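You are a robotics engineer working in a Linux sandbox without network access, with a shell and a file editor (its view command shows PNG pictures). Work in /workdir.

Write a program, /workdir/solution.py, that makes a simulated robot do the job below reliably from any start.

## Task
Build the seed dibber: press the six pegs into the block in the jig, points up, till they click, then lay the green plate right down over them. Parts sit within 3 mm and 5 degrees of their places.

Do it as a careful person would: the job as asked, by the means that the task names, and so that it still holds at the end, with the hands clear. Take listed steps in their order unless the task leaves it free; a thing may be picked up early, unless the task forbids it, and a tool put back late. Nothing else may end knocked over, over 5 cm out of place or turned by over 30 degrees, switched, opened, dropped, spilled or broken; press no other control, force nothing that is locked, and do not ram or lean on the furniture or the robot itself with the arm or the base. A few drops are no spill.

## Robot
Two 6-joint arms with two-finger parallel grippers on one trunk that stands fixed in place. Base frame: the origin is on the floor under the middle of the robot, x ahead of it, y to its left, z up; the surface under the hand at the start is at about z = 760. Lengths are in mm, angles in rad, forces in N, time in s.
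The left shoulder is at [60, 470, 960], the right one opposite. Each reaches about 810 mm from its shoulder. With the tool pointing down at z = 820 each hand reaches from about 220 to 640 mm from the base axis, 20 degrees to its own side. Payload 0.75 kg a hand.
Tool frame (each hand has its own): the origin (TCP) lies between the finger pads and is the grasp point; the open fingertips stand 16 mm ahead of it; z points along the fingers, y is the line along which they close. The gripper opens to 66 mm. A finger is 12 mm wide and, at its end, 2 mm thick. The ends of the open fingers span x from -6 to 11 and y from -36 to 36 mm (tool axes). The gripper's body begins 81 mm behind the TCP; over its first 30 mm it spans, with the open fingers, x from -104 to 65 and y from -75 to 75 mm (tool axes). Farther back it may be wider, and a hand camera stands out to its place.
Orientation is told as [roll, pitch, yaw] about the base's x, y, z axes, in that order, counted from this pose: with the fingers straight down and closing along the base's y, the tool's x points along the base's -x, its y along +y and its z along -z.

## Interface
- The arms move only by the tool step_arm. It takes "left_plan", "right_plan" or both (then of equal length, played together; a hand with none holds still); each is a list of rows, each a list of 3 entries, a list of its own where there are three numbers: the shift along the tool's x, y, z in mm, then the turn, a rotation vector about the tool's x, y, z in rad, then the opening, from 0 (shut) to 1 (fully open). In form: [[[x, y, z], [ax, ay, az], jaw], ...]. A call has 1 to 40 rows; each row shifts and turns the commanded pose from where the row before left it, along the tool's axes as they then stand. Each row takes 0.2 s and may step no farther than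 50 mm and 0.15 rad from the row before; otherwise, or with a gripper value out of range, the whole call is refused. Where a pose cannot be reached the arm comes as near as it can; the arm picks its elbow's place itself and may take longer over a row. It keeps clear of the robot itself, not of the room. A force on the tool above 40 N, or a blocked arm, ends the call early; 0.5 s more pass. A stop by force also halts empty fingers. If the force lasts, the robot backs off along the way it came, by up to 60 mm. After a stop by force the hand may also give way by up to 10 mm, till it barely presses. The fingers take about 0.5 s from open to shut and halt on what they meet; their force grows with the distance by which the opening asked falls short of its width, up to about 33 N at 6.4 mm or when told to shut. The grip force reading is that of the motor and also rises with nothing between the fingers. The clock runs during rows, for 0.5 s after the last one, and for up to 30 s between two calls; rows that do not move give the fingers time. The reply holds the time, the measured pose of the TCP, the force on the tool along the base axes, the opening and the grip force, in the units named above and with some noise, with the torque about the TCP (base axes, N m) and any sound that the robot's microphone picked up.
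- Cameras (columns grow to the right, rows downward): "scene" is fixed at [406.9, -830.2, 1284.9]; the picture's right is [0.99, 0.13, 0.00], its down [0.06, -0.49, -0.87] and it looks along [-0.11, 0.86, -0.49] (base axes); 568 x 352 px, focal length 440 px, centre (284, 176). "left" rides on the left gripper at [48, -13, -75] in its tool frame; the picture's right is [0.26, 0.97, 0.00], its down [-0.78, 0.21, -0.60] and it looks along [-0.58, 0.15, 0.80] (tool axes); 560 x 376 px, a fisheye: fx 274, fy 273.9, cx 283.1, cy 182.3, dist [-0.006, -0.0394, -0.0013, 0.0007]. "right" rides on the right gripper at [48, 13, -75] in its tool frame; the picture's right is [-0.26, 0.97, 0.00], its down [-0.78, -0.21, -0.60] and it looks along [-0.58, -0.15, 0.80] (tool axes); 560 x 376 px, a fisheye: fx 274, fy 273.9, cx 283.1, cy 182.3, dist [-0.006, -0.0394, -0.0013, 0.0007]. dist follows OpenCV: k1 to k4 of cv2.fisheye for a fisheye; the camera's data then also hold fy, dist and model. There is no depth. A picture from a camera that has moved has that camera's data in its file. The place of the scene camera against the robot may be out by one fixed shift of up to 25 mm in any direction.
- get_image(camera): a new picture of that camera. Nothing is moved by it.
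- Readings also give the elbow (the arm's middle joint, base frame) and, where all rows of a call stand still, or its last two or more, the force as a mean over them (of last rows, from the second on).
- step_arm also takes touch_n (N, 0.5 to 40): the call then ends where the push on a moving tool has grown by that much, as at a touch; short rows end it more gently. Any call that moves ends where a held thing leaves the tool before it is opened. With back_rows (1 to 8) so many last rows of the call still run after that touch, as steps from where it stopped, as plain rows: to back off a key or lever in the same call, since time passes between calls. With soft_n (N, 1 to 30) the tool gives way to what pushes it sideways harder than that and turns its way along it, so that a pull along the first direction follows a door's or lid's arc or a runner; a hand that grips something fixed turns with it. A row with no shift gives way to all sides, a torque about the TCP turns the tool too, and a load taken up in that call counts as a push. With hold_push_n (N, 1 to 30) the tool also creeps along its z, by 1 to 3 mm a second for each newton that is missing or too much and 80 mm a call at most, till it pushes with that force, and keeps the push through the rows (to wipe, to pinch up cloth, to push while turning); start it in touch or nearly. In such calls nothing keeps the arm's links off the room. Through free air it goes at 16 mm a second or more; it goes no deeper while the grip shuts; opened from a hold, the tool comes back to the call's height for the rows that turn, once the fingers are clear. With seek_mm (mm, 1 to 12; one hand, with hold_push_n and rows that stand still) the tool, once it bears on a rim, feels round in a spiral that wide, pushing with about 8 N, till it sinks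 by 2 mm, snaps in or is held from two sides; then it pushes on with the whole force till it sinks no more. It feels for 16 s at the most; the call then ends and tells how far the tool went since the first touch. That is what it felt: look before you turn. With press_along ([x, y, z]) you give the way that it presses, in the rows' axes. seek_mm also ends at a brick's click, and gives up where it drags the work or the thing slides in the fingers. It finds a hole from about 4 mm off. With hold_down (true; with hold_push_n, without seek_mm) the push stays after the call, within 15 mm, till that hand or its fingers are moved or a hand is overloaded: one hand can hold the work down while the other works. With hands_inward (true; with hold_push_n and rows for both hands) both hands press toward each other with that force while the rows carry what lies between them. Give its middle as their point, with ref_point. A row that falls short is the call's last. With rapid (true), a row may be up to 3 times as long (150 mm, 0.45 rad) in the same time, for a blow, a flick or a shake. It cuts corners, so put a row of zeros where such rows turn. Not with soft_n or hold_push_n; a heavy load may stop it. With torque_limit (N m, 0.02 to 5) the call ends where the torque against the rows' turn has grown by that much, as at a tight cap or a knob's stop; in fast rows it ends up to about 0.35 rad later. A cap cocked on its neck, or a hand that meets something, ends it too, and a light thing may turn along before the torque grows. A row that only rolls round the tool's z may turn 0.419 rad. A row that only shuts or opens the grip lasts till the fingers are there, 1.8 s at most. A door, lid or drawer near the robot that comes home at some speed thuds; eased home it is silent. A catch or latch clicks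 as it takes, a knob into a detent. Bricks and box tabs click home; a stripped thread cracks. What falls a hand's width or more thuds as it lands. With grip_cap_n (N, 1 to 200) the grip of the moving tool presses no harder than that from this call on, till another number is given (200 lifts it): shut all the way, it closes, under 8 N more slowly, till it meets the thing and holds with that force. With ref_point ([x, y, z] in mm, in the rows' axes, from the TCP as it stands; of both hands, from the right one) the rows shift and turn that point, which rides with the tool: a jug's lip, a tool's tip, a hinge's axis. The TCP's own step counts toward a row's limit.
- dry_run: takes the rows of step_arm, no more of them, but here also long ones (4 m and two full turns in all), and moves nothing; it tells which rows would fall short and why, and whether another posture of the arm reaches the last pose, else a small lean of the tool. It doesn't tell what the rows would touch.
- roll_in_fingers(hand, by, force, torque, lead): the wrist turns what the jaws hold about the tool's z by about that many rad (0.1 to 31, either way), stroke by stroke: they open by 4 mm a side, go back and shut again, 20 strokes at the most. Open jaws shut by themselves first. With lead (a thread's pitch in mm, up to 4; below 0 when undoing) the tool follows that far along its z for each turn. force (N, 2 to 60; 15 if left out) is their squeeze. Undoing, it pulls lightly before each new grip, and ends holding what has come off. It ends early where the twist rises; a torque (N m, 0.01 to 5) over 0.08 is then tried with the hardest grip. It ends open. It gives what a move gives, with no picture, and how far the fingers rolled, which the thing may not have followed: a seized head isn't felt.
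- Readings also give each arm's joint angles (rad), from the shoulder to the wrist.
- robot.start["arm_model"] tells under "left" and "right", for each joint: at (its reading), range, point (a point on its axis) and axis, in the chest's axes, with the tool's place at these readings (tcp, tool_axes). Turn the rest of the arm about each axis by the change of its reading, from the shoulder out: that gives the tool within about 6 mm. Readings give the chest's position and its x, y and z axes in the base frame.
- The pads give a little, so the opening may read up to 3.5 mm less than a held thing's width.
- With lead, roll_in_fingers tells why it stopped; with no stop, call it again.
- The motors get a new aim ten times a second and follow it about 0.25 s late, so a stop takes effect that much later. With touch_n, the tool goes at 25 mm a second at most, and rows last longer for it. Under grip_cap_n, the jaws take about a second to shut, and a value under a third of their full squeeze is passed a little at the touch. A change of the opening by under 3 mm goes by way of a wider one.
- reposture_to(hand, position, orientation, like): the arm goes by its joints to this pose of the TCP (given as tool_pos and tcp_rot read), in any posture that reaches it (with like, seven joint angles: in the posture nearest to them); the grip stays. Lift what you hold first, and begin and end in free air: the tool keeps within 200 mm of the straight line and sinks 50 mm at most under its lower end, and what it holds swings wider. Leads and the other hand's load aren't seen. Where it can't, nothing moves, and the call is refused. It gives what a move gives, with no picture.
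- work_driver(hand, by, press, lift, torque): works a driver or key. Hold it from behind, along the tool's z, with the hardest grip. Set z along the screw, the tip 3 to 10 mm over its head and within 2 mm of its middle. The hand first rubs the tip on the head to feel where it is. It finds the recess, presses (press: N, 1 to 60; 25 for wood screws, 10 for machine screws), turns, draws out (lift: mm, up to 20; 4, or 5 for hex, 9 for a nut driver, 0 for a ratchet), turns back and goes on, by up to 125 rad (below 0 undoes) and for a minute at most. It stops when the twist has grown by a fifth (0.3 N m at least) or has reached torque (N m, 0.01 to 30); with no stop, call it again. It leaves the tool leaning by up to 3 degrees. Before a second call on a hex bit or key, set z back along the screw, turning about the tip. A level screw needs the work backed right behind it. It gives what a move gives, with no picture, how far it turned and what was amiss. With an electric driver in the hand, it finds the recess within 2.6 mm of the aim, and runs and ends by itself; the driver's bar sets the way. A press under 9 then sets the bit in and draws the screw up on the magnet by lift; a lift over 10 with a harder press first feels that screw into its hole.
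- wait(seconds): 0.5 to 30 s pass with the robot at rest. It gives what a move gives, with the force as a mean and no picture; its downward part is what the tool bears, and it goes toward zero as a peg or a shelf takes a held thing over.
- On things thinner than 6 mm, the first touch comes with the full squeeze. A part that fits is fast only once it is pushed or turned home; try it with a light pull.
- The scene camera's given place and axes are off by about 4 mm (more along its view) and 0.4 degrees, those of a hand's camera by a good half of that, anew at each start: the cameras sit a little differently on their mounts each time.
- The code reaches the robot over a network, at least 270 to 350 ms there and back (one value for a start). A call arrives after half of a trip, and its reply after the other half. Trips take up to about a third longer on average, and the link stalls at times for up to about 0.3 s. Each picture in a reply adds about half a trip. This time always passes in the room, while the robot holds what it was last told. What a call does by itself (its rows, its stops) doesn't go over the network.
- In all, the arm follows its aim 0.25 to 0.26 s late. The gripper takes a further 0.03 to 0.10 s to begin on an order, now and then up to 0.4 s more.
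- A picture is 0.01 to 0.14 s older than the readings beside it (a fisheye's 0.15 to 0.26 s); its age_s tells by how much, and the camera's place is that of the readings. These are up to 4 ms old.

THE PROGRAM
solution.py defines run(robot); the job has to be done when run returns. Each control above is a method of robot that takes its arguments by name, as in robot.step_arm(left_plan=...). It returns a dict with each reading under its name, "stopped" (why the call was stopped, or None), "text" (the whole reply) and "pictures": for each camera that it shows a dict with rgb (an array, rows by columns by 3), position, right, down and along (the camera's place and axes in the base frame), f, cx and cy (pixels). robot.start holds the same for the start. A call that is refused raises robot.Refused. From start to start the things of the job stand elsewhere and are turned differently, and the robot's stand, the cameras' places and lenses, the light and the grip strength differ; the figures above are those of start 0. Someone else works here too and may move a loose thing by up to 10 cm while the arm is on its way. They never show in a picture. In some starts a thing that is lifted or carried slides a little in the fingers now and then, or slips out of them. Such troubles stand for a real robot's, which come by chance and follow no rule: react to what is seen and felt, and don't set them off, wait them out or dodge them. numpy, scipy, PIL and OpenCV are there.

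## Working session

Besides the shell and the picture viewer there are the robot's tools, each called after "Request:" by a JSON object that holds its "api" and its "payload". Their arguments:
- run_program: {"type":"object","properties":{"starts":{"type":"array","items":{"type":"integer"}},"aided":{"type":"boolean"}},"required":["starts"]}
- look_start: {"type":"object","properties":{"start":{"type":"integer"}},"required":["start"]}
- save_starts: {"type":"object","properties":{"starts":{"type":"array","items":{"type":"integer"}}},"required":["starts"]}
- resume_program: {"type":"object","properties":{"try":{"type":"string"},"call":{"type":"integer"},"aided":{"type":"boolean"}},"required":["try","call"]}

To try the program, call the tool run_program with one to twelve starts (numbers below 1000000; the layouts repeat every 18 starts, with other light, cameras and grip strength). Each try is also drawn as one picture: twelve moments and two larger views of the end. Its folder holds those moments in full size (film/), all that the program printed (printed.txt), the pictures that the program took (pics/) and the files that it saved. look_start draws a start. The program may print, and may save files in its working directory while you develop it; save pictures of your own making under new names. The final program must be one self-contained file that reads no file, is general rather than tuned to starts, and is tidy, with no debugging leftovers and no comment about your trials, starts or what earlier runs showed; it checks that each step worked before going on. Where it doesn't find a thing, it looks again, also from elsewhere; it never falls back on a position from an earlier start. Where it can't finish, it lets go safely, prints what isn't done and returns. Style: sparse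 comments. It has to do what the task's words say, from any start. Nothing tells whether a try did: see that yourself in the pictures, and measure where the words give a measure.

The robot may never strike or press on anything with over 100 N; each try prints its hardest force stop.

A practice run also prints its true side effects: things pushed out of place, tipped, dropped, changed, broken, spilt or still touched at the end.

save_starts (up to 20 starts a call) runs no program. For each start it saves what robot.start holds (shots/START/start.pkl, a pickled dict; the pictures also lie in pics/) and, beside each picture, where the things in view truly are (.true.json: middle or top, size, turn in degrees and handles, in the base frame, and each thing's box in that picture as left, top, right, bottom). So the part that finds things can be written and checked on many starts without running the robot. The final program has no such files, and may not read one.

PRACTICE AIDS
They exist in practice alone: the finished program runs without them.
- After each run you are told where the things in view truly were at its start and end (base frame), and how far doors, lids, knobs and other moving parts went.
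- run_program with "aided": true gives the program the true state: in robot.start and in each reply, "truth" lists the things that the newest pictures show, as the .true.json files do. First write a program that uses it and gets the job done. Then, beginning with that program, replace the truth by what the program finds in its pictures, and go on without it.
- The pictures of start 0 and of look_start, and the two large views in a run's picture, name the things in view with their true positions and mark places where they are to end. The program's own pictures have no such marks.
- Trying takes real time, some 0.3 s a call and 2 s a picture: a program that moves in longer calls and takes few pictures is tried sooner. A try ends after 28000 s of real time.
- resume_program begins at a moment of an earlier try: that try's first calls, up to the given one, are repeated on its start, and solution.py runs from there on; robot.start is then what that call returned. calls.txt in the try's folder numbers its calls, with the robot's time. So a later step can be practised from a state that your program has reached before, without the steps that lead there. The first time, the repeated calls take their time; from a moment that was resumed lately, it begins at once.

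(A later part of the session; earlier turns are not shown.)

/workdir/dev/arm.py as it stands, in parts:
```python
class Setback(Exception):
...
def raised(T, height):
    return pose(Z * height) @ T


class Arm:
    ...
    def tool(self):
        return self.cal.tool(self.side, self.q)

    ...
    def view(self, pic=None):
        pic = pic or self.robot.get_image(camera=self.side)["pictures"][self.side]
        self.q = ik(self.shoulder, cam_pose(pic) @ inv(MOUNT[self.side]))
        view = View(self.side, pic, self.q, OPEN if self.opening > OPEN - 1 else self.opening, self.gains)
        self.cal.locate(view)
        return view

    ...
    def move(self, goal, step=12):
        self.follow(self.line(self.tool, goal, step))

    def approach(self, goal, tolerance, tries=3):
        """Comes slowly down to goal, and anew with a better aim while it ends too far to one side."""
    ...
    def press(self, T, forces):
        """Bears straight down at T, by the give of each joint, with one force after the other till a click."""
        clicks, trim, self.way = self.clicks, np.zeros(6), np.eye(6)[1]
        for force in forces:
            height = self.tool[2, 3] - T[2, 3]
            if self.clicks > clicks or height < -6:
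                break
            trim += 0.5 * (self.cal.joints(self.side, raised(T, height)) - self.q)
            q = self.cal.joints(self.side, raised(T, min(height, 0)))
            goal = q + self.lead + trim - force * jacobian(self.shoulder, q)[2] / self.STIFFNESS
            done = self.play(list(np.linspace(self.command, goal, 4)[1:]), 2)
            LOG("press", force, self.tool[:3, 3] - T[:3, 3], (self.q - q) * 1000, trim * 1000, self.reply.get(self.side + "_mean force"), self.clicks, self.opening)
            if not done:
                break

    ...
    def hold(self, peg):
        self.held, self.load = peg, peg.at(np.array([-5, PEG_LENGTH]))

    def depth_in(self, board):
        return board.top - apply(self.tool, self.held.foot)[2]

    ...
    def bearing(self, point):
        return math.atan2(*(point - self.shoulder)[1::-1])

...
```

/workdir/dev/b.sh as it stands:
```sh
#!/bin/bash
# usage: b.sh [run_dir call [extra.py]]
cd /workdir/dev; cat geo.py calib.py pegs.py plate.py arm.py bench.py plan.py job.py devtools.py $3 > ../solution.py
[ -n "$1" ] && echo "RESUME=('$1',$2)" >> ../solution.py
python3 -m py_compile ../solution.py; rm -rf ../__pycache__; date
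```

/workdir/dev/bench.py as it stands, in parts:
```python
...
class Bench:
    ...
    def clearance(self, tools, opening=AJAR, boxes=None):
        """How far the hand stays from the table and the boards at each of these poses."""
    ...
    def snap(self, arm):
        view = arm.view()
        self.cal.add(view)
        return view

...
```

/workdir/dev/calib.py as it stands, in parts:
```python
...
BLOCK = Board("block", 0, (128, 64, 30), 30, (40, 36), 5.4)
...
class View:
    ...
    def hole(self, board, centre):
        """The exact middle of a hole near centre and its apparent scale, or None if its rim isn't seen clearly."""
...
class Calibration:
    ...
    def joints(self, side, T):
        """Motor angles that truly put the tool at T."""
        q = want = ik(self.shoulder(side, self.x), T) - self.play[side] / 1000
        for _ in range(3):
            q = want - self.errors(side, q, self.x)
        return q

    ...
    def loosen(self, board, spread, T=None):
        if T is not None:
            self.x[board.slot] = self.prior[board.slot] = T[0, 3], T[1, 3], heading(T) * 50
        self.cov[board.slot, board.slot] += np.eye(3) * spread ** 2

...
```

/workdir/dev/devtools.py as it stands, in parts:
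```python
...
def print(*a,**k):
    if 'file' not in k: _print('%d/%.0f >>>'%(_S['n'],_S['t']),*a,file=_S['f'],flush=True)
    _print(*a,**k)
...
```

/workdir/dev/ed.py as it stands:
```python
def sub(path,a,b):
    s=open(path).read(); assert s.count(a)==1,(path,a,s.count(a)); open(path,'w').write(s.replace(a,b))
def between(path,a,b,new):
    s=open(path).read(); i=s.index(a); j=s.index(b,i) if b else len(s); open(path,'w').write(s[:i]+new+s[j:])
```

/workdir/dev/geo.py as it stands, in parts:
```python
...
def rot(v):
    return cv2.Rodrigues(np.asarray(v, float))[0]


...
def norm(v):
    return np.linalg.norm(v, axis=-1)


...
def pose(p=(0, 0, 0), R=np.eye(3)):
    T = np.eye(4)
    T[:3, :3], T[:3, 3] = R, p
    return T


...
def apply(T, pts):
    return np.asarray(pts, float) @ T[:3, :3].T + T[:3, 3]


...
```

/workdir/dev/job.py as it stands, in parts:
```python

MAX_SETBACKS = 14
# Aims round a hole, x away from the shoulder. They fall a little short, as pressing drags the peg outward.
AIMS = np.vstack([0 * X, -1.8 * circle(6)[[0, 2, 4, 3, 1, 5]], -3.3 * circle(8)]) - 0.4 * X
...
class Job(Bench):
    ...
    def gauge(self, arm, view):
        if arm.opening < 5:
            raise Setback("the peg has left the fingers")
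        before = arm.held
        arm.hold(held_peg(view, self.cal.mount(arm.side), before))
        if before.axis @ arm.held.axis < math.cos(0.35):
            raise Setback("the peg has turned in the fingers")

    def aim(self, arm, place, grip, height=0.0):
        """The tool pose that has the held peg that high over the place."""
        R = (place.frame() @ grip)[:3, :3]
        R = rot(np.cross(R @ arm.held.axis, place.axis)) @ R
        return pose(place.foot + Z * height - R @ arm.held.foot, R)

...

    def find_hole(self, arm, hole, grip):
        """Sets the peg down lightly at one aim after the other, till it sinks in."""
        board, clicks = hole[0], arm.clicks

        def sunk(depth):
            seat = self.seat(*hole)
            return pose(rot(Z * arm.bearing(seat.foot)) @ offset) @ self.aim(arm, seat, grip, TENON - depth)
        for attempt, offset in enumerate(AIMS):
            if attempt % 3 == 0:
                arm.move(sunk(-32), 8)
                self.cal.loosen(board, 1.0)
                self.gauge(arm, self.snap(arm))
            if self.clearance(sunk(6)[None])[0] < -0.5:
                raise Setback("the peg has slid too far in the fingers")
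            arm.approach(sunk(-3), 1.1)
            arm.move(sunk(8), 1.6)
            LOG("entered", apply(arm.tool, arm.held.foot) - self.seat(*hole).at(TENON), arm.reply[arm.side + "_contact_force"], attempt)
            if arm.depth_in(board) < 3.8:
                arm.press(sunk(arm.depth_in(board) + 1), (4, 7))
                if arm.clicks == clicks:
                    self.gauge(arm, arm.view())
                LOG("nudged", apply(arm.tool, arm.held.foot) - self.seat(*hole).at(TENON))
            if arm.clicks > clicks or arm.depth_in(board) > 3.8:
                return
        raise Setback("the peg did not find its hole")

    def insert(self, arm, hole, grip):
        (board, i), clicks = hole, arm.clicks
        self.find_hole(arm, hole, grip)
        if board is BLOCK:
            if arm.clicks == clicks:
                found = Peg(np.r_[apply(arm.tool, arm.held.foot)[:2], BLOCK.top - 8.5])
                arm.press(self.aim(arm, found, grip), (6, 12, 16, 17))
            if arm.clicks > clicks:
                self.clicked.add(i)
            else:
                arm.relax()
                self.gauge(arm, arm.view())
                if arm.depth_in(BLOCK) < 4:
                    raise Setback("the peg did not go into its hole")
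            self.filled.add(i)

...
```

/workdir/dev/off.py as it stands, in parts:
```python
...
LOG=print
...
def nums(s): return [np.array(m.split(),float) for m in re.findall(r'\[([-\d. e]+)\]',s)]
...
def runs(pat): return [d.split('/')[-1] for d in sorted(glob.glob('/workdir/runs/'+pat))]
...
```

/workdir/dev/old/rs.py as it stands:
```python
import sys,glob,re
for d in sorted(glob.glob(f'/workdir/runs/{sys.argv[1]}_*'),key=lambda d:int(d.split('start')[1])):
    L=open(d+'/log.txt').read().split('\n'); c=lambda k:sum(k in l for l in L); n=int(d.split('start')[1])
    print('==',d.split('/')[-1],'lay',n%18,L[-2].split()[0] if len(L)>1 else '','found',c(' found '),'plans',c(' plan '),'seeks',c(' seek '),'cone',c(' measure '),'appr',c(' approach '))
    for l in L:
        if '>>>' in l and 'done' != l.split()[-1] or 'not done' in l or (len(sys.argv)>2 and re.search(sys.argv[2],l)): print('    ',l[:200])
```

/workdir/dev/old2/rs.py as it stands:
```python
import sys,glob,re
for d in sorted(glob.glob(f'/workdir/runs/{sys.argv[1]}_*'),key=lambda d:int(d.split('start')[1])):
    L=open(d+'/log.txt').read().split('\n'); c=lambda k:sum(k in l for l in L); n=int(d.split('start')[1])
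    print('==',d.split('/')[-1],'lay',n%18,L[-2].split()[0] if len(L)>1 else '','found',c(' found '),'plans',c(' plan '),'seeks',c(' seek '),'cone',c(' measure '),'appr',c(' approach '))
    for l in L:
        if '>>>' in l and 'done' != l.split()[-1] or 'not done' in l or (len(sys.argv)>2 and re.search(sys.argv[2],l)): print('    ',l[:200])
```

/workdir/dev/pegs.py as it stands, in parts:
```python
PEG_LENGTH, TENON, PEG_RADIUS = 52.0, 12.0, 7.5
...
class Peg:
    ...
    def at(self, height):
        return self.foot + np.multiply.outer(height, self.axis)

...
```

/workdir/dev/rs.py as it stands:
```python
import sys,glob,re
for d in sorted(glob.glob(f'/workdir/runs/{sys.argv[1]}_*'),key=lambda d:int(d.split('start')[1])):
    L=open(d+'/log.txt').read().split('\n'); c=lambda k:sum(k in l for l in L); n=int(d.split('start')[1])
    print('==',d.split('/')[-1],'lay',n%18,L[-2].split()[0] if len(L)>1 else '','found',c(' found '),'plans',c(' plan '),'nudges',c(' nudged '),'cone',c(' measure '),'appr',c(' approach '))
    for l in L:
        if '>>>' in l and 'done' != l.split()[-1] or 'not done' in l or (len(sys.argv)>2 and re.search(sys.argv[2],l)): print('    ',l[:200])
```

Request:
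{"api": "run_program", "payload": {"starts": [1054,1037,1013,1035,1023,1034,1031,1018]}}

```text
start 1054: the program ran to its end; ended at 506 s after 234 calls; force stops 0; side effects: none; picture: runs/027_start1054/film.png
truly, at the start (base frame, mm): depth plate middle [306.0, -295.0, 783.0], turned -112.0 degrees; dibber peg middle [333.0, 155.0, 786.0], turned 88.0 degrees; dibber peg middle [365.0, 153.0, 786.0], turned 115.0 degrees; dibber peg middle [460.0, 134.0, 786.0], turned 89.0 degrees; dibber peg middle [291.0, 74.0, 786.0], turned -11.0 degrees; dibber peg middle [369.0, 19.0, 786.0], turned 138.0 degrees; dibber peg middle [471.0, 19.0, 786.0], turned -67.0 degrees; peg rack middle [380.0, 90.0, 773.0], turned -90.0 degrees; dibber block middle [415.0, -100.0, 778.0], turned -90.0 degrees; plate rest middle [306.0, -295.0, 769.0], turned -112.0 degrees; rubber stamp middle [550.0, -150.0, 799.0], turned -90.0 degrees; mount board card middle [565.0, 140.0, 761.0], turned -87.0 degrees; ink pad lid middle [555.0, 17.0, 762.0], turned to 180.0 degrees (shut 0.0, open 180.0); ink pad middle [555.0, -57.0, 766.0], turned 0.0 degrees; blunt pencil middle [580.0, -278.0, 763.0], turned -86.0 degrees; front right nail middle [680.0, -181.0, 829.0], slid to 0.0 (shut 0.0, open 20.0)
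truly, at the end (base frame, mm): depth plate middle [416.0, -99.0, 795.0], turned -90.0 degrees; dibber peg middle [397.0, -59.0, 804.0], turned 39.0 degrees; dibber peg middle [397.0, -99.0, 805.0], turned -165.0 degrees; dibber peg middle [434.0, -59.0, 804.0], turned 29.0 degrees; dibber peg middle [397.0, -139.0, 804.0], turned -36.0 degrees; dibber peg middle [433.0, -140.0, 805.0], turned 124.0 degrees; dibber peg middle [434.0, -99.0, 804.0], turned -50.0 degrees; plate rest middle [306.0, -295.0, 769.0], turned -112.0 degrees; sharpener crank middle [600.0, -499.0, 818.0], turned to 0.0 degrees (shut 0.0, open 360.0); scribbled paper sheet middle [619.0, 416.0, 760.0], its own corners [[539.0, 516.0, 760.0], [551.0, 307.0, 760.0], [699.0, 315.0, 760.0], [687.0, 525.0, 760.0]], 100% lying open; blunt pencil middle [610.0, -278.0, 763.0], turned -93.0 degrees
truly, parts that move: ink pad lid turns from 0 (shut) to 180 (open) degrees: 180 at the start, 180 to 180 on the way, 180 at the end; front right nail slides from 0 (shut) to 20 (open) mm: 0 at the start, 0 to 0 on the way, 0 at the end; sharpener crank turns from 0 (shut) to 360 (open) degrees: 0 at the start, 0 to 0 on the way, 0 at the end; front left nail slides from 0 (shut) to 20 (open) mm: 0 at the start, 0 to 0 on the way, 0 at the end
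Setback: the peg has turned in the fingers
The dibber is built.

start 1037: the program ran to its end; ended at 379 s after 175 calls; force stops 0; side effects: none; picture: runs/027_start1037/film.png
truly, at the start (base frame, mm): depth plate middle [313.0, -223.0, 783.0], turned -103.0 degrees; dibber peg middle [243.0, 92.0, 786.0], turned 72.0 degrees; dibber peg middle [376.0, 120.0, 800.0], turned -79.0 degrees; dibber peg middle [418.0, 128.0, 800.0], turned -79.0 degrees; dibber peg middle [331.0, 14.0, 786.0], turned -96.0 degrees; dibber peg middle [358.0, -24.0, 786.0], turned 30.0 degrees; dibber peg middle [414.0, 17.0, 786.0], turned 84.0 degrees; peg rack middle [380.0, 100.0, 773.0], turned -79.0 degrees; plate rest middle [313.0, -223.0, 769.0], turned -103.0 degrees; dibber block middle [415.0, -100.0, 778.0], turned -90.0 degrees; rubber stamp middle [550.0, -150.0, 799.0], turned -90.0 degrees; ink pad lid middle [555.0, 17.0, 762.0], turned to 180.0 degrees (shut 0.0, open 180.0); mount board card middle [565.0, 140.0, 761.0], turned -87.0 degrees
truly, at the end (base frame, mm): depth plate middle [415.0, -99.0, 795.0], turned -90.0 degrees; dibber peg middle [397.0, -140.0, 805.0], turned 31.0 degrees; dibber peg middle [397.0, -59.0, 804.0], turned -66.0 degrees; dibber peg middle [433.0, -59.0, 804.0], turned -69.0 degrees; dibber peg middle [433.0, -99.0, 804.0], turned -111.0 degrees; dibber peg middle [433.0, -140.0, 804.0], turned 58.0 degrees; dibber peg middle [397.0, -99.0, 804.0], turned 68.0 degrees; sharpener crank middle [600.0, -499.0, 818.0], turned to 0.0 degrees (shut 0.0, open 360.0); shavings tray middle [600.0, -420.0, 790.0], turned -90.0 degrees; plate rest middle [313.0, -224.0, 769.0], turned -103.0 degrees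; blunt pencil middle [580.0, -278.0, 763.0], turned -86.0 degrees; blunt pencil middle [610.0, -278.0, 763.0], turned -93.0 degrees
truly, parts that move: ink pad lid turns from 0 (shut) to 180 (open) degrees: 180 at the start, 180 to 180 on the way, 180 at the end; front left nail slides from 0 (shut) to 20 (open) mm: 0 at the start, 0 to 0 on the way, 0 at the end; front right nail slides from 0 (shut) to 20 (open) mm: 0 at the start, 0 to 0 on the way, 0 at the end; sharpener crank turns from 0 (shut) to 360 (open) degrees: 0 at the start, 0 to 0 on the way, 0 at the end
The dibber is built.

start 1013: the program ran to its end; ended at 362 s after 162 calls; force stops 0; side effects: none; picture: runs/027_start1013/film.png
truly, at the start (base frame, mm): depth plate middle [379.0, -358.0, 783.0], turned -126.0 degrees; dibber peg middle [302.0, 105.0, 786.0], turned 157.0 degrees; dibber peg middle [380.0, 61.0, 800.0], turned -90.0 degrees; dibber peg middle [420.0, 116.0, 786.0], turned 165.0 degrees; dibber peg middle [349.0, -36.0, 786.0], turned 41.0 degrees; dibber peg middle [390.0, -37.0, 767.0], turned 0.0 degrees; dibber peg middle [501.0, 34.0, 786.0], turned -180.0 degrees; peg rack middle [380.0, 40.0, 773.0], turned -90.0 degrees; dibber block middle [415.0, -150.0, 778.0], turned -90.0 degrees; plate rest middle [379.0, -358.0, 769.0], turned -126.0 degrees; ink pad lid middle [555.0, -33.0, 762.0], turned to 180.0 degrees (shut 0.0, open 180.0); mount board card middle [565.0, 90.0, 761.0], turned -87.0 degrees; rubber stamp middle [550.0, -200.0, 799.0], turned -90.0 degrees; ink pad middle [555.0, -107.0, 766.0], turned 0.0 degrees; blunt pencil middle [580.0, -328.0, 763.0], turned -86.0 degrees; blunt pencil middle [610.0, -328.0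, 763.0], turned -93.0 degrees
truly, at the end (base frame, mm): depth plate middle [416.0, -149.0, 795.0], turned -90.0 degrees; dibber peg middle [398.0, -189.0, 805.0], turned 116.0 degrees; dibber peg middle [434.0, -189.0, 804.0], turned -117.0 degrees; dibber peg middle [433.0, -109.0, 804.0], turned 90.0 degrees; dibber peg middle [434.0, -149.0, 804.0], turned 32.0 degrees; dibber peg middle [398.0, -150.0, 804.0], turned -4.0 degrees; dibber peg middle [397.0, -109.0, 804.0], turned 134.0 degrees; plate rest middle [379.0, -358.0, 769.0], turned -126.0 degrees; sharpener crank middle [600.0, -549.0, 818.0], turned to 0.0 degrees (shut 0.0, open 360.0); shavings tray middle [600.0, -470.0, 790.0], turned -90.0 degrees; blunt pencil middle [580.0, -328.0, 763.0], turned -86.0 degrees; scribbled paper sheet middle [619.0, 366.0, 760.0], its own corners [[539.0, 466.0, 760.0], [551.0, 257.0, 760.0], [699.0, 265.0, 760.0], [687.0, 475.0, 760.0]], 100% lying open; blunt pencil middle [610.0, -328.0, 763.0], turned -93.0 degrees; dibber block middle [416.0, -149.0, 778.0], turned -90.0 degrees; rubber stamp middle [550.0, -200.0, 799.0], turned -90.0 degrees
truly, parts that move: ink pad lid turns from 0 (shut) to 180 (open) degrees: 180 at the start, 180 to 180 on the way, 180 at the end; sharpener crank turns from 0 (shut) to 360 (open) degrees: 0 at the start, 0 to 0 on the way, 0 at the end; front left nail slides from 0 (shut) to 20 (open) mm: 0 at the start, 0 to 0 on the way, 0 at the end; front right nail slides from 0 (shut) to 20 (open) mm: 0 at the start, 0 to 0 on the way, 0 at the end; back left nail slides from 0 (shut) to 20 (open) mm: 0 at the start, 0 to 0 on the way, 0 at the end
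The dibber is built.

start 1035: the program ran to its end; ended at 463 s after 213 calls; force stops 0; side effects: none; picture: runs/027_start1035/film.png
truly, at the start (base frame, mm): depth plate middle [451.0, -284.0, 783.0], turned -91.0 degrees; dibber peg middle [295.0, 191.0, 786.0], turned -114.0 degrees; dibber peg middle [358.0, 199.0, 786.0], turned 94.0 degrees; dibber peg middle [455.0, 215.0, 786.0], turned 42.0 degrees; dibber peg middle [324.0, 58.0, 786.0], turned -166.0 degrees; dibber peg middle [365.0, 88.0, 786.0], turned -73.0 degrees; dibber peg middle [438.0, 76.0, 786.0], turned -77.0 degrees; peg rack middle [380.0, 140.0, 773.0], turned -90.0 degrees; dibber block middle [415.0, -50.0, 778.0], turned -90.0 degrees; ink pad lid middle [555.0, 67.0, 762.0], turned to 180.0 degrees (shut 0.0, open 180.0); mount board card middle [565.0, 190.0, 761.0], turned -87.0 degrees; ink pad middle [555.0, -7.0, 766.0], turned 0.0 degrees; rubber stamp middle [550.0, -100.0, 799.0], turned -90.0 degrees; plate rest middle [451.0, -284.0, 769.0], turned -91.0 degrees; front bottom slat middle [680.0, -10.0, 813.0], turned -90.0 degrees
truly, at the end (base frame, mm): depth plate middle [415.0, -50.0, 795.0], turned -90.0 degrees; dibber peg middle [397.0, -9.0, 804.0], turned -120.0 degrees; dibber peg middle [434.0, -9.0, 804.0], turned 125.0 degrees; dibber peg middle [397.0, -49.0, 804.0], turned -4.0 degrees; dibber peg middle [434.0, -90.0, 805.0], turned 178.0 degrees; dibber peg middle [397.0, -90.0, 805.0], turned -136.0 degrees; dibber peg middle [434.0, -50.0, 804.0], turned -73.0 degrees; sharpener crank middle [600.0, -449.0, 818.0], turned to 0.0 degrees (shut 0.0, open 360.0); plate rest middle [451.0, -284.0, 769.0], turned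 -91.0 degrees; shavings tray middle [600.0, -370.0, 790.0], turned -90.0 degrees; peg rack middle [380.0, 140.0, 773.0], turned -90.0 degrees; blunt pencil middle [580.0, -228.0, 763.0], turned -86.0 degrees
truly, parts that move: ink pad lid turns from 0 (shut) to 180 (open) degrees: 180 at the start, 180 to 180 on the way, 180 at the end; front left nail slides from 0 (shut) to 20 (open) mm: 0 at the start, 0 to 0 on the way, 0 at the end; front right nail slides from 0 (shut) to 20 (open) mm: 0 at the start, 0 to 0 on the way, 0 at the end; back left nail slides from 0 (shut) to 20 (open) mm: 0 at the start, 0 to 0 on the way, 0 at the end; kitchen scale tare button slides from 0 (shut) to 2 (open) mm: -0 at the start, -0 to -0 on the way, -0 at the end; sharpener crank turns from 0 (shut) to 360 (open) degrees: 0 at the start, 0 to 0 on the way, 0 at the end
The dibber is built.

start 1023: the program ran to its end; ended at 535 s after 256 calls; force stops 0; side effects: none; picture: runs/027_start1023/film.png
truly, at the start (base frame, mm): depth plate middle [459.0, -306.0, 783.0], turned -78.0 degrees; dibber peg middle [305.0, 142.0, 786.0], turned 157.0 degrees; dibber peg middle [425.0, 163.0, 786.0], turned -35.0 degrees; dibber peg middle [461.0, 199.0, 786.0], turned -61.0 degrees; dibber peg middle [296.0, 90.0, 786.0], turned 180.0 degrees; dibber peg middle [348.0, 124.0, 786.0], turned 167.0 degrees; dibber peg middle [507.0, 30.0, 800.0], turned -95.0 degrees; peg rack middle [467.0, 54.0, 773.0], turned -95.0 degrees; dibber block middle [465.0, -100.0, 778.0], turned -90.0 degrees; plate rest middle [459.0, -306.0, 769.0], turned -78.0 degrees; mount board card middle [615.0, 140.0, 761.0], turned -87.0 degrees; ink pad lid middle [605.0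, 17.0, 762.0], turned to 180.0 degrees (shut 0.0, open 180.0); rubber stamp middle [600.0, -150.0, 799.0], turned -90.0 degrees; ink pad middle [605.0, -57.0, 766.0], turned 0.0 degrees
truly, at the end (base frame, mm): depth plate middle [466.0, -100.0, 795.0], turned -90.0 degrees; dibber peg middle [484.0, -140.0, 805.0], turned 79.0 degrees; dibber peg middle [484.0, -60.0, 804.0], turned -149.0 degrees; dibber peg middle [447.0, -60.0, 804.0], turned -163.0 degrees; dibber peg middle [448.0, -140.0, 805.0], turned 133.0 degrees; dibber peg middle [484.0, -100.0, 805.0], turned 119.0 degrees; dibber peg middle [447.0, -100.0, 804.0], turned -143.0 degrees; plate rest middle [459.0, -306.0, 769.0], turned -78.0 degrees; sharpener crank middle [650.0, -499.0, 818.0], turned to 0.0 degrees (shut 0.0, open 360.0); shavings tray middle [650.0, -420.0, 790.0], turned -90.0 degrees; scribbled paper sheet middle [669.0, 416.0, 760.0], its own corners [[589.0, 516.0, 760.0], [601.0, 307.0, 760.0], [749.0, 315.0, 760.0], [737.0, 525.0, 760.0]], 100% lying open; blunt pencil middle [630.0, -278.0, 763.0], turned -86.0 degrees
truly, parts that move: ink pad lid turns from 0 (shut) to 180 (open) degrees: 180 at the start, 180 to 180 on the way, 180 at the end; front left nail slides from 0 (shut) to 20 (open) mm: 0 at the start, 0 to 0 on the way, 0 at the end; front right nail slides from 0 (shut) to 20 (open) mm: 0 at the start, 0 to 0 on the way, 0 at the end; paper drawer slides from 0 (shut) to 330 (open) mm: 0 at the start, 0 to 0 on the way, 0 at the end; sharpener crank turns from 0 (shut) to 360 (open) degrees: 0 at the start, 0 to 0 on the way, 0 at the end
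Setback: the peg has left the fingers
The dibber is built.

start 1034: the program ran to its end; ended at 388 s after 180 calls; force stops 0; side effects: none; picture: runs/027_start1034/film.png
truly, at the start (base frame, mm): depth plate middle [381.0, -350.0, 783.0], turned -80.0 degrees; dibber peg middle [291.0, 100.0, 786.0], turned -164.0 degrees; dibber peg middle [413.0, 151.0, 800.0], turned -105.0 degrees; dibber peg middle [453.0, 140.0, 800.0], turned -105.0 degrees; dibber peg middle [259.0, 19.0, 786.0], turned 176.0 degrees; dibber peg middle [405.0, 79.0, 786.0], turned -169.0 degrees; dibber peg middle [441.0, -1.0, 786.0], turned 97.0 degrees; peg rack middle [407.0, 131.0, 773.0], turned -105.0 degrees; plate rest middle [381.0, -350.0, 769.0], turned -80.0 degrees; dibber block middle [415.0, -100.0, 778.0], turned -90.0 degrees; rubber stamp middle [550.0, -150.0, 799.0], turned -90.0 degrees; blunt pencil middle [580.0, -278.0, 763.0], turned -86.0 degrees; ink pad lid middle [555.0, 17.0, 762.0], turned to 180.0 degrees (shut 0.0, open 180.0); mount board card middle [565.0, 140.0, 761.0], turned -87.0 degrees; blunt pencil middle [610.0, -278.0, 763.0], turned -93.0 degrees; ink pad middle [555.0, -57.0, 766.0], turned 0.0 degrees
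truly, at the end (base frame, mm): depth plate middle [416.0, -101.0, 795.0], turned -90.0 degrees; dibber peg middle [398.0, -101.0, 805.0], turned 149.0 degrees; dibber peg middle [397.0, -61.0, 804.0], turned -151.0 degrees; dibber peg middle [433.0, -60.0, 804.0], turned -151.0 degrees; dibber peg middle [434.0, -101.0, 804.0], turned 128.0 degrees; dibber peg middle [398.0, -141.0, 804.0], turned 115.0 degrees; dibber peg middle [434.0, -141.0, 804.0], turned 98.0 degrees; plate rest middle [380.0, -350.0, 769.0], turned -80.0 degrees; sharpener crank middle [600.0, -499.0, 818.0], turned to 0.0 degrees (shut 0.0, open 360.0); shavings tray middle [600.0, -420.0, 790.0], turned -90.0 degrees; scribbled paper sheet middle [619.0, 416.0, 760.0], its own corners [[539.0, 516.0, 760.0], [551.0, 307.0, 760.0], [699.0, 315.0, 760.0], [687.0, 525.0, 760.0]], 100% lying open; blunt pencil middle [580.0, -278.0, 763.0], turned -86.0 degrees; blunt pencil middle [610.0, -278.0, 763.0], turned -93.0 degrees; peg rack middle [406.0, 132.0, 773.0], turned -105.0 degrees
truly, parts that move: ink pad lid turns from 0 (shut) to 180 (open) degrees: 180 at the start, 180 to 180 on the way, 180 at the end; sharpener crank turns from 0 (shut) to 360 (open) degrees: 0 at the start, 0 to 0 on the way, 0 at the end; front left nail slides from 0 (shut) to 20 (open) mm: 0 at the start, 0 to 0 on the way, 0 at the end; front right nail slides from 0 (shut) to 20 (open) mm: 0 at the start, 0 to 0 on the way, 0 at the end
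The dibber is built.

start 1031: the program ran to its end; ended at 371 s after 168 calls; force stops 0; side effects: none; picture: runs/027_start1031/film.png
truly, at the start (base frame, mm): depth plate middle [379.0, -358.0, 783.0], turned -126.0 degrees; dibber peg middle [302.0, 105.0, 786.0], turned 157.0 degrees; dibber peg middle [380.0, 61.0, 800.0], turned -90.0 degrees; dibber peg middle [420.0, 116.0, 786.0], turned 165.0 degrees; dibber peg middle [349.0, -36.0, 786.0], turned 41.0 degrees; dibber peg middle [390.0, -37.0, 767.0], turned 0.0 degrees; dibber peg middle [501.0, 34.0, 786.0], turned -180.0 degrees; peg rack middle [380.0, 40.0, 773.0], turned -90.0 degrees; plate rest middle [379.0, -358.0, 769.0], turned -126.0 degrees; dibber block middle [415.0, -150.0, 778.0], turned -90.0 degrees; mount board card middle [565.0, 90.0, 761.0], turned -87.0 degrees; ink pad lid middle [555.0, -33.0, 762.0], turned to 180.0 degrees (shut 0.0, open 180.0); rubber stamp middle [550.0, -200.0, 799.0], turned -90.0 degrees; ink pad middle [555.0, -107.0, 766.0], turned 0.0 degrees; blunt pencil middle [580.0, -328.0, 763.0], turned -86.0 degrees; front left nail middle [680.0, 11.0, 829.0], slid to 0.0 (shut 0.0, open 20.0)
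truly, at the end (base frame, mm): depth plate middle [414.0, -149.0, 795.0], turned -90.0 degrees; dibber peg middle [396.0, -190.0, 804.0], turned 114.0 degrees; dibber peg middle [432.0, -189.0, 804.0], turned -119.0 degrees; dibber peg middle [432.0, -109.0, 804.0], turned 89.0 degrees; dibber peg middle [432.0, -150.0, 805.0], turned 30.0 degrees; dibber peg middle [396.0, -149.0, 804.0], turned -2.0 degrees; dibber peg middle [396.0, -109.0, 805.0], turned 131.0 degrees; plate rest middle [379.0, -358.0, 769.0], turned -126.0 degrees; sharpener crank middle [600.0, -549.0, 818.0], turned to 0.0 degrees (shut 0.0, open 360.0); shavings tray middle [600.0, -470.0, 790.0], turned -90.0 degrees; blunt pencil middle [580.0, -328.0, 763.0], turned -86.0 degrees; scribbled paper sheet middle [619.0, 366.0, 760.0], its own corners [[539.0, 466.0, 760.0], [551.0, 257.0, 760.0], [699.0, 265.0, 760.0], [687.0, 475.0, 760.0]], 100% lying open; blunt pencil middle [610.0, -328.0, 763.0], turned -93.0 degrees; dibber block middle [414.0, -149.0, 778.0], turned -90.0 degrees; rubber stamp middle [550.0, -200.0, 799.0], turned -90.0 degrees
truly, parts that move: ink pad lid turns from 0 (shut) to 180 (open) degrees: 180 at the start, 180 to 180 on the way, 180 at the end; front left nail slides from 0 (shut) to 20 (open) mm: 0 at the start, 0 to 0 on the way, 0 at the end; front right nail slides from 0 (shut) to 20 (open) mm: 0 at the start, 0 to 0 on the way, 0 at the end; back left nail slides from 0 (shut) to 20 (open) mm: 0 at the start, 0 to 0 on the way, 0 at the end; sharpener crank turns from 0 (shut) to 360 (open) degrees: 0 at the start, 0 to 0 on the way, 0 at the end
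The dibber is built.

start 1018: the program ran to its end; ended at 350 s after 161 calls; force stops 0; side effects: none; picture: runs/027_start1018/film.png
truly, at the start (base frame, mm): depth plate middle [306.0, -295.0, 783.0], turned -112.0 degrees; dibber peg middle [333.0, 155.0, 786.0], turned 88.0 degrees; dibber peg middle [365.0, 153.0, 786.0], turned 115.0 degrees; dibber peg middle [460.0, 134.0, 786.0], turned 89.0 degrees; dibber peg middle [291.0, 74.0, 786.0], turned -11.0 degrees; dibber peg middle [369.0, 19.0, 786.0], turned 138.0 degrees; dibber peg middle [471.0, 19.0, 786.0], turned -67.0 degrees; peg rack middle [380.0, 90.0, 773.0], turned -90.0 degrees; plate rest middle [306.0, -295.0, 769.0], turned -112.0 degrees; dibber block middle [415.0, -100.0, 778.0], turned -90.0 degrees; mount board card middle [565.0, 140.0, 761.0], turned -87.0 degrees; ink pad lid middle [555.0, 17.0, 762.0], turned to 180.0 degrees (shut 0.0, open 180.0); rubber stamp middle [550.0, -150.0, 799.0], turned -90.0 degrees; ink pad middle [555.0, -57.0, 766.0], turned 0.0 degrees; blunt pencil middle [580.0, -278.0, 763.0], turned -86.0 degrees; blunt pencil middle [610.0, -278.0, 763.0], turned -93.0 degrees
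truly, at the end (base frame, mm): depth plate middle [415.0, -100.0, 795.0], turned -90.0 degrees; dibber peg middle [396.0, -60.0, 804.0], turned 114.0 degrees; dibber peg middle [396.0, -100.0, 804.0], turned -170.0 degrees; dibber peg middle [432.0, -60.0, 804.0], turned 29.0 degrees; dibber peg middle [396.0, -140.0, 805.0], turned -38.0 degrees; dibber peg middle [432.0, -141.0, 805.0], turned 124.0 degrees; dibber peg middle [432.0, -100.0, 804.0], turned -51.0 degrees; plate rest middle [306.0, -295.0, 769.0], turned -112.0 degrees; sharpener crank middle [600.0, -499.0, 818.0], turned to 0.0 degrees (shut 0.0, open 360.0); shavings tray middle [600.0, -420.0, 790.0], turned -90.0 degrees; blunt pencil middle [580.0, -278.0, 763.0], turned -86.0 degrees; blunt pencil middle [610.0, -278.0, 763.0], turned -93.0 degrees
truly, parts that move: ink pad lid turns from 0 (shut) to 180 (open) degrees: 180 at the start, 180 to 180 on the way, 180 at the end; front left nail slides from 0 (shut) to 20 (open) mm: 0 at the start, 0 to 0 on the way, 0 at the end; front right nail slides from 0 (shut) to 20 (open) mm: 0 at the start, 0 to 0 on the way, 0 at the end; sharpener crank turns from 0 (shut) to 360 (open) degrees: 0 at the start, 0 to 0 on the way, 0 at the end
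The dibber is built.
```

```bash
cd /workdir/dev; python3 rs.py 027 'laid' | cut -c1-170; grep -n -B22 -A25 '>>> Setback' ../runs/027_start1054/log.txt | cut -c1-190; echo; grep -n -B10 -A25 '>>> Setback' ../runs/027_start1023/log.txt | cut -c1-190
```

```text
== 027_start1013 lay 5 162/362 found 6 plans 6 nudges 1 cone 0 appr 24
     161/358 laid [1.4 1.6 0.3] [-0.1  0.5 -0.3] 0.54
     162/362 >>> The dibber is built.
== 027_start1018 lay 10 161/350 found 6 plans 6 nudges 2 cone 0 appr 21
     160/345 laid [-0.3  0.   0.2] [0.1 0.5 0.3] 0.53
     161/350 >>> The dibber is built.
== 027_start1023 lay 15 256/535 found 7 plans 6 nudges 2 cone 5 appr 41
     174/362 >>> Setback: the peg has left the fingers
     255/530 laid [ 1.5 -0.6  0.2] [-0.3  0.6 -0.4] 0.53
     256/535 >>> The dibber is built.
== 027_start1031 lay 5 168/371 found 6 plans 6 nudges 2 cone 0 appr 26
     167/366 laid [0.3 1.  0.3] [-0.1  0.4 -0.5] 0.6
     168/371 >>> The dibber is built.
== 027_start1034 lay 8 180/388 found 6 plans 6 nudges 4 cone 0 appr 29
     179/383 laid [ 1.  -1.5  0.1] [ 0.3 -0.  -0.3] 0.47
     180/388 >>> The dibber is built.
== 027_start1035 lay 9 213/463 found 6 plans 6 nudges 1 cone 3 appr 37
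     212/458 laid [-0.5  0.1  0.4] [-0.3  0.7 -0.4] 0.57
     213/463 >>> The dibber is built.
== 027_start1037 lay 11 175/379 found 6 plans 6 nudges 1 cone 1 appr 25
     174/374 laid [-0.6 -1.1  0.5] [0.3 1.  0.4] 0.48
     175/379 >>> The dibber is built.
== 027_start1054 lay 10 234/506 found 6 plans 7 nudges 2 cone 3 appr 36
     183/393 >>> Setback: the peg has turned in the fingers
     233/501 laid [1.3 0.4 0.6] [-0.3  0.6 -0. ] 0.58
     234/506 >>> The dibber is built.
116-156/336 measure 3 [-0.1 -0.   2.2] [-2.1  2.6 57.2] 48 0.9230769230769231
117-157/339 approach [0.4 1.8 1.6] [-0.3  1.2  0.7]
118-158/342 approach [-0.6  0.9 -2. ] [0.5 2.7 0.6]
119-159/344 approach [1.  2.7 4.5] [1.4 4.3 4.6]
120-161/348 press 8 [1.  2.3 4.1] [ 3.1 -4.9 -5.8 -3.8  0.6  4.7] [-2.9 -0.8  1.4  5.4  4.6 -5.3] [0.97, 0.49, 11.72] 4 9.3
121-162/349 said ['heard: snap']
122-162/349 press 14 [-0.6  0.9  1.6] [ 3.2 -1.9 -2.3 -3.1  3.9  5.6] [-4.5 -1.4  2.5  7.3  9.2 -7.6] [2.22, 2.52, 12.73] 5 9.2
123-164/353 --- checkpoint [0, 1, 2, 3, 4] [0, 1, 2, 3, 4]
124-164/353 plan 1.4 left [337.  154.8 760. ] 0 -> [399.6 -62.4 778. ] ('block', 5) lean 15.0 direct 1.4 0.6 0.8
125-168/362 pick [-0.1 -0.9 -0. ] 33 0.8 [-0.3  2.1 63.1]
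126-169/366 approach [ 0.  -3.   0.3] [-1.2 -2.   0. ]
127-170/369 approach [-1.4 -0.3 -1.3] [-2.  -1.5 -0.7]
128-171/369 pick [-0.2 -0.8 -0. ] 36 0.8 [-1.3 -0.6 -1.5]
129-176/378    held [ 8.7  0.  32. ] -> [-0.1  0.2  0.2] [ 0.1  0.1 -0. ] 47 49
130-177/382 approach [ 0.1 -1.4 -0.5] [-0.2 -1.   0.4]
131-178/384 approach [-0.8  1.1 -3.2] [-0.6  0.3 -1.8]
132-179/387 approach [ 0.2 -0.9  1.5] [ 0.5 -1.8  2.6]
133-180/390 entered [ 2.9 -4.5 -0.7] [2.1, -3.0, 5.3] 0
134-181/392 press 4 [ 0.1 -0.1 -1.2] [ -1.2   8.  -12.6   4.3   9.7  -3.4] [-0.7 -5.5  9.2  2.1  5.3 -1.9] [4.01, -6.07, 7.26] 0 13.4
135-182/393 press 7 [-2.2  3.6 -7.6] [-1.  -1.5 22.1  4.  -6.5 -3.1] [-0.1 -8.9 16.2 -0.1 -0.9 -0.2] [5.06, -7.8, 10.91] 0 13.4
136-183/393    wide 2 15 0.86 [-10.3  -0.3  -0.9]
137-183/393    held [ 8.6  0.2 32.2] -> [-8.8  0.1 -2. ] [21.8 -0.  -1.5] 7 6
138:183/393 >>> Setback: the peg has turned in the fingers
139-183/393 
140-184/396 --- checkpoint [0, 1, 2, 3, 4] [0, 1, 2, 3, 4]
141-187/401    held [-0.2  0.3 30.2] -> [ 1.2 -0.2 -1.4] [-0.1 -0.1 -0. ] 31 32
142-188/406 approach [0.  0.2 4.8] [0.1 0.1 1.5]
143-191/411 --- checkpoint [0, 1, 2, 3, 4] [0, 1, 2, 3, 4]
144-191/411 plan 0.2 right [291.8   0.8 760. ] 0 -> [398.7 -61.1 778. ] ('block', 5) lean 0.0 direct 0.2 0.0 0.2
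145-195/423 pick [-0.5 -0.5  0. ] 47 1.0 [-2.7  0.  58.9]
146-196/427 approach [-0.4  2.   1.5] [-0.1  0.7  0.5]
147-197/430 approach [-0.8 -0.4  0.4] [-0.8  0.1  0.4]
148-198/430 pick [-0.7 -0.3  0. ] 60 0.91 [-0.4 -0.6  0.4]
149-203/442    held [ 2.6 -0.  34.4] -> [ 0.  -0.2 -0.1] [0.1 0.1 0. ] 33 32
150-204/446 approach [-0.2  0.6  1.1] [-0.3  0.5  0.6]
151-205/448 entered [-0.   0.3 -4.2] [-1.3, -0.7, 6.0] 0
152-206/450 press 6 [-0.1 -0.1  0.6] [ 0.7 -4.1  5.6 -2.  -5.1  4. ] [-0.4  2.5 -4.8  1.1  5.2 -2.1] [-1.0, -1.47, 10.56] 5 13.8
153-207/452 press 12 [-0.9 -0.5 -3.3] [ 0.7  5.1  2.4 -0.1 -2.6  3.3] [-0.8  4.1 -7.8  2.1  8.4 -4.1] [0.12, 1.12, 11.09] 5 13.8
154-208/454 said ['heard: snap']
155-208/454 press 16 [-0.9 -0.5 -6.9] [-0.6  3.4  6.4  3.6 -7.9  2.7] [-1.1  4.1 -7.8  2.2  6.  -5.8] [4.14, 5.51, 14.59] 6 13.8
156-210/456 --- checkpoint [0, 1, 2, 3, 4, 5] [0, 1, 2, 3, 4, 5]
157-213/463 find_plate 0.96
158-213/463 plate grip right [ 0. 15.  0.  0.] 4.1758300364188505
159-215/466    shares [5.4 9.3 5.6 9.3]
160-215/466 plate [ 306.9 -296.8  787.6] [ 0.  -0.1 67.8]
161-216/469 approach [0.4 0.4 0. ] [ 0.1  0.2 -0. ]
162-217/469    shares [5.2 8.9 5.6 8.9]
163-217/469 plate [ 306.5 -296.8  788.2] [-0.1 -0.1 67.8]

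118-166/349 approach [ 1.2 -1.1  3.7] [ 0.5 -1.2  2.9]
119-167/351 approach [ 0.4 -0.   0.1] [ 0.  -0.6  0.9]
120-168/354 entered [-0.3 -1.4 -3.1] [-2.7, 4.5, 4.6] 0
121-169/356 press 4 [-0.6 -0.4 -0.2] [ 0.4 -1.1  3.3 -6.4 -3.9  3.4] [ 0.1  0.1 -1.4  2.3  5.  -0.2] [0.34, -0.53, 5.85] 0 14.0
122-170/357 press 7 [-2.4  1.4 -3. ] [-0.7 -1.4  8.7 -4.4  3.1  2.4] [-0.1  0.8 -3.   5.6  6.8 -2. ] [-0.31, 0.06, 8.51] 0 13.9
123-171/357    wide 12 9 0.43 [ 0.1 -0.2 -0.5]
124-171/357    held [13.   0.3 31.2] -> [-3.5 -0.2  0.4] [ 9.3  0.  -4.3] 14 24
125-171/357 nudged [-0.5 -0.7 -6. ]
126-172/360 said ['stopped in row 5 (left hand): the held thing left the tool; the commanded pose is now the measured one']
127-172/360 press 6 [-15.9  17.2  -5.4] [   0.4 -180.5  369.4  -11.5 -151.9   13.6] [   3.8  147.6 -317.3  -24.1  253.2   26.6] [8.29, -11.32, 9.09] 0 0.3
128:174/362 >>> Setback: the peg has left the fingers
129-174/362 
130-177/367 --- checkpoint [0, 1, 2, 3] [0, 1, 2, 3]
131-186/388 found [478.6 -64.3 781.8] [-0.2  0.  10. ] 85 0.9042553191489362
132-186/388 --- checkpoint [0, 1, 2, 3, 4] [0, 1, 2, 3]
133-188/392 measure 4 [0.3 0.2 3.2] [-1.1  0.3 57.3] 45 0.8823529411764706
134-189/395 approach [-0.2 -0.1  0.2] [ 0.3 -0.4  0.2]
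135-191/398 press 8 [-0.1  0.7 -1.7] [ 0.6  5.5 -8.2  1.4  5.3 -1. ] [ 0.9 -1.9  3.7 -3.2 -2.4  1.5] [4.97, 5.45, 13.4] 4 12.4
136-192/400 said ['heard: snap']
137-192/400 press 14 [-1.7 -1.1 -5.3] [  4.4   3.6   4.7 -11.6   1.3   6.3] [ 0.6 -4.2  8.3 -4.  -5.9  1.9] [-1.31, 0.24, 14.84] 5 12.4
138-194/403 --- checkpoint [0, 1, 2, 3, 4] [0, 1, 2, 3, 4]
139-194/403 plan 2.4 left [459.2 194.7 760. ] 0 -> [442.7 -64.2 778. ] ('block', 5) lean 25.0 direct 2.4 1.4 1.0
140-198/414 pick [ 0.4 -0.4 -0. ] 60 0.94 [-3.7 -5.7 70.2]
141-199/418 approach [ 4.2 -4.   3.4] [ 1.3 -1.2  1. ]
142-200/420 approach [ 0.2 -0.  -0.3] [ 0.5 -0.3  0.1]
143-201/420 pick [ 0.6 -0.4 -0. ] 74 0.92 [ 0.   0.3 -0.7]
144-206/431    held [12.1 -0.  31.9] -> [ 0.3  0.2 -0.8] [-0.1 -0.3  0. ] 56 57
145-207/435 approach [-0.7 -1.5 -0.8] [-1.3 -1.4 -0.4]
146-208/437 approach [-1.3 -1.7 -0.9] [-1.7 -2.3 -0.1]
147-209/440 approach [-0.2  0.5 -1.1] [-1.  -0.7 -0.7]
148-210/442 entered [ 0.4 -0.4 -2.5] [-1.7, 3.9, 4.5] 0
149-211/444 press 4 [ 0.2 -0.2 -0. ] [-0.1  2.1 -4.4  1.   3.4 -0.4] [-0.5  1.2 -3.5  2.1  6.  -2.9] [-3.48, 5.25, 5.08] 0 13.8
150-212/446 press 7 [-0.2  0.6 -2.6] [-1.2  4.5 -1.5  6.7  2.2 -4.6] [-0.5  0.2 -1.3  1.6  4.2 -2.7] [4.36, -5.03, 8.46] 0 13.8
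151-213/446    wide 4 5 0.33 [-0.6 -0.3 -0.4]
152-213/446    held [12.4  0.2 31.1] -> [-0.4  0.2  0.3] [ 0.   0.1 -0. ] 15 16
153-213/446 nudged [-0.1  0.9 -6.7]
```

```bash
cd /workdir/dev; cat > e10.py <<'E'
exec(open('ed.py').read())
between('job.py','    def find_hole(self','    def insert(self','''    def has_sunk(self, arm, board):
        """Whether the peg has gone into the hole, rather than slid or turned in the fingers."""
        before = arm.held
        self.gauge(arm, arm.view())
        straight = before.axis @ arm.held.axis > math.cos(0.1)
        arm.hold(Peg(before.at((arm.held.foot - before.foot) @ before.axis), before.axis))
        LOG("nudged", round(arm.depth_in(board), 1), straight)
        return straight and arm.depth_in(board) > ENTERED

    def find_hole(self, arm, hole, grip):
        """Sets the peg down lightly at one aim after the other, till it sinks in."""
        board, clicks = hole[0], arm.clicks

        def sunk(depth):
            seat = self.seat(*hole)
            return pose(rot(Z * arm.bearing(seat.foot)) @ offset) @ self.aim(arm, seat, grip, TENON - depth)
        for offset in AIMS:
            arm.move(sunk(-32), 8)
            self.cal.loosen(board, 1.0)
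            self.gauge(arm, self.snap(arm))
            if self.clearance(sunk(6)[None])[0] < -0.5:
                raise Setback("the peg has slid too far in the fingers")
            arm.approach(sunk(-3), 1.1)
            arm.move(sunk(8), 1.6)
            LOG("entered", apply(arm.tool, arm.held.foot) - self.seat(*hole).at(TENON), arm.reply[arm.side + "_contact_force"], offset)
            if arm.depth_in(board) > ENTERED:
                return
            nudge = sunk(arm.depth_in(board) + 1)
            if norm(arm.tool[:2, 3] - nudge[:2, 3]) < 2.5:
                arm.press(nudge, (4, 7))
                if arm.clicks > clicks or self.has_sunk(arm, board):
                    return
        raise Setback("the peg did not find its hole")

''')
sub('job.py','MAX_SETBACKS = 14\n','MAX_SETBACKS, ENTERED = 14, 3.8\n')
sub('job.py','if arm.depth_in(BLOCK) < 4:','if arm.depth_in(BLOCK) < ENTERED:')
sub('arm.py','trim += 0.5 * (self.cal.joints(self.side, raised(T, height)) - self.q)','trim += 0.5 * np.clip(self.cal.joints(self.side, raised(T, height)) - self.q, -0.03, 0.03)')
E
python3 e10.py; ./b.sh; cat > t32.py <<'E'
exec(open('off.py').read())
A=[]
for r in runs('02[37]_*')+runs('01[78]_*'):
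    prev=None
    for l in open(f'/workdir/runs/{r}/log.txt'):
        if ' press ' in l and 'said' not in l:
            t=nums(l)[2]; A.append(abs(t-(prev if prev is not None else 0))); prev=t
        elif 'said' not in l: prev=None
A=np.array(A); print(len(A)); print(np.percentile(A,[50,90,99],axis=0))
E
python3 t32.py; cat stress.py
```

```text
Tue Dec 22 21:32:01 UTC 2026
547
[[ 0.4  0.9  1.8  1.4  2.4  1.3]
 [ 1.1  3.1  6.4  3.8  7.4  4. ]
 [ 2.9 13.4 28.9 16.2 35.3 15.4]]
_T=dict(u=None,picks=0,plates=0,rng=None,armed=False)
def _rng(J):
    if _T['rng'] is None:
        _T['rng']=r=np.random.default_rng(int(abs(J.left.robot.start['left_tool_pos'][0])*1000)); _T['drop']=r.integers(1,7); _T['shift']=r.integers(1,6)
    return _T['rng']
def tamper(k):
    if _T['u'] is not None:
        rows=k.get('left_plan') or k.get('right_plan'); i=int(_T['u']*len(rows)); _T['u']=None
        for r in rows[i:i+3]: r[2]=_T['w']
        n=len(rows)-i
        rows+= [[[0,0,0],[0,0,0],_T['w']] for _ in range(max(0,3-n))]+[[[0,0,0],[0,0,0],0] for _ in range(3)]
        del rows[40:]
        LOG('>>> TEST drop at row',i,'of',i+n)
_swing=Arm.swing
def swing(s,goal):
    if _T['armed'] and len(s.load):
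        _T['armed']=False; _T['u']=_T['rng'].random()*.9; _T['w']=.33 if s.held else 1.
    _swing(s,goal)
Arm.swing=swing
_pick=Job.pick
def pick(J,arm,peg,grip):
    r=_rng(J); _T['picks']+=1
    if _T['picks']==_T['shift'] and peg.foot[2]<770:
        for _ in range(50):
            d=circle(36)[r.integers(36)]*r.uniform(8,100)
            if min(box_distance(peg.foot+d,*b) for b in J.boxes)>25 and all(norm(p.foot-peg.foot-d)>30 for p in J.pegs if p is not peg) and np.isfinite(arm.strain(pose(d)@peg.frame()@grip)) and peg.foot[0]+d[0]>290:
                peg.foot=peg.foot+d; LOG('>>> TEST shift',d); break
    _pick(J,arm,peg,grip)
    if _T['picks']>=_T['drop']: _T['armed']=True; _T['drop']=99
Job.pick=pick
_pg=Job.plate_grip
def plate_grip(J):
    r=_rng(J); _T['plates']+=1
    if _T['plates']==1:
        d=circle(36)[r.integers(18,36)]*r.uniform(8,100); J.plate=pose(d)@J.plate@pose(R=rot(Z*r.normal()*.2)); LOG('>>> TEST plate shift',d); _T['armed']=True
    return _pg(J)
Job.plate_grip=plate_grip
_gap=Job.plate_gap
def plate_gap(J):
    g=_gap(J)
    if not _T.get('gap'): _T['gap']=1; LOG('>>> TEST gap'); return 5
    return g
Job.plate_gap=plate_gap
```

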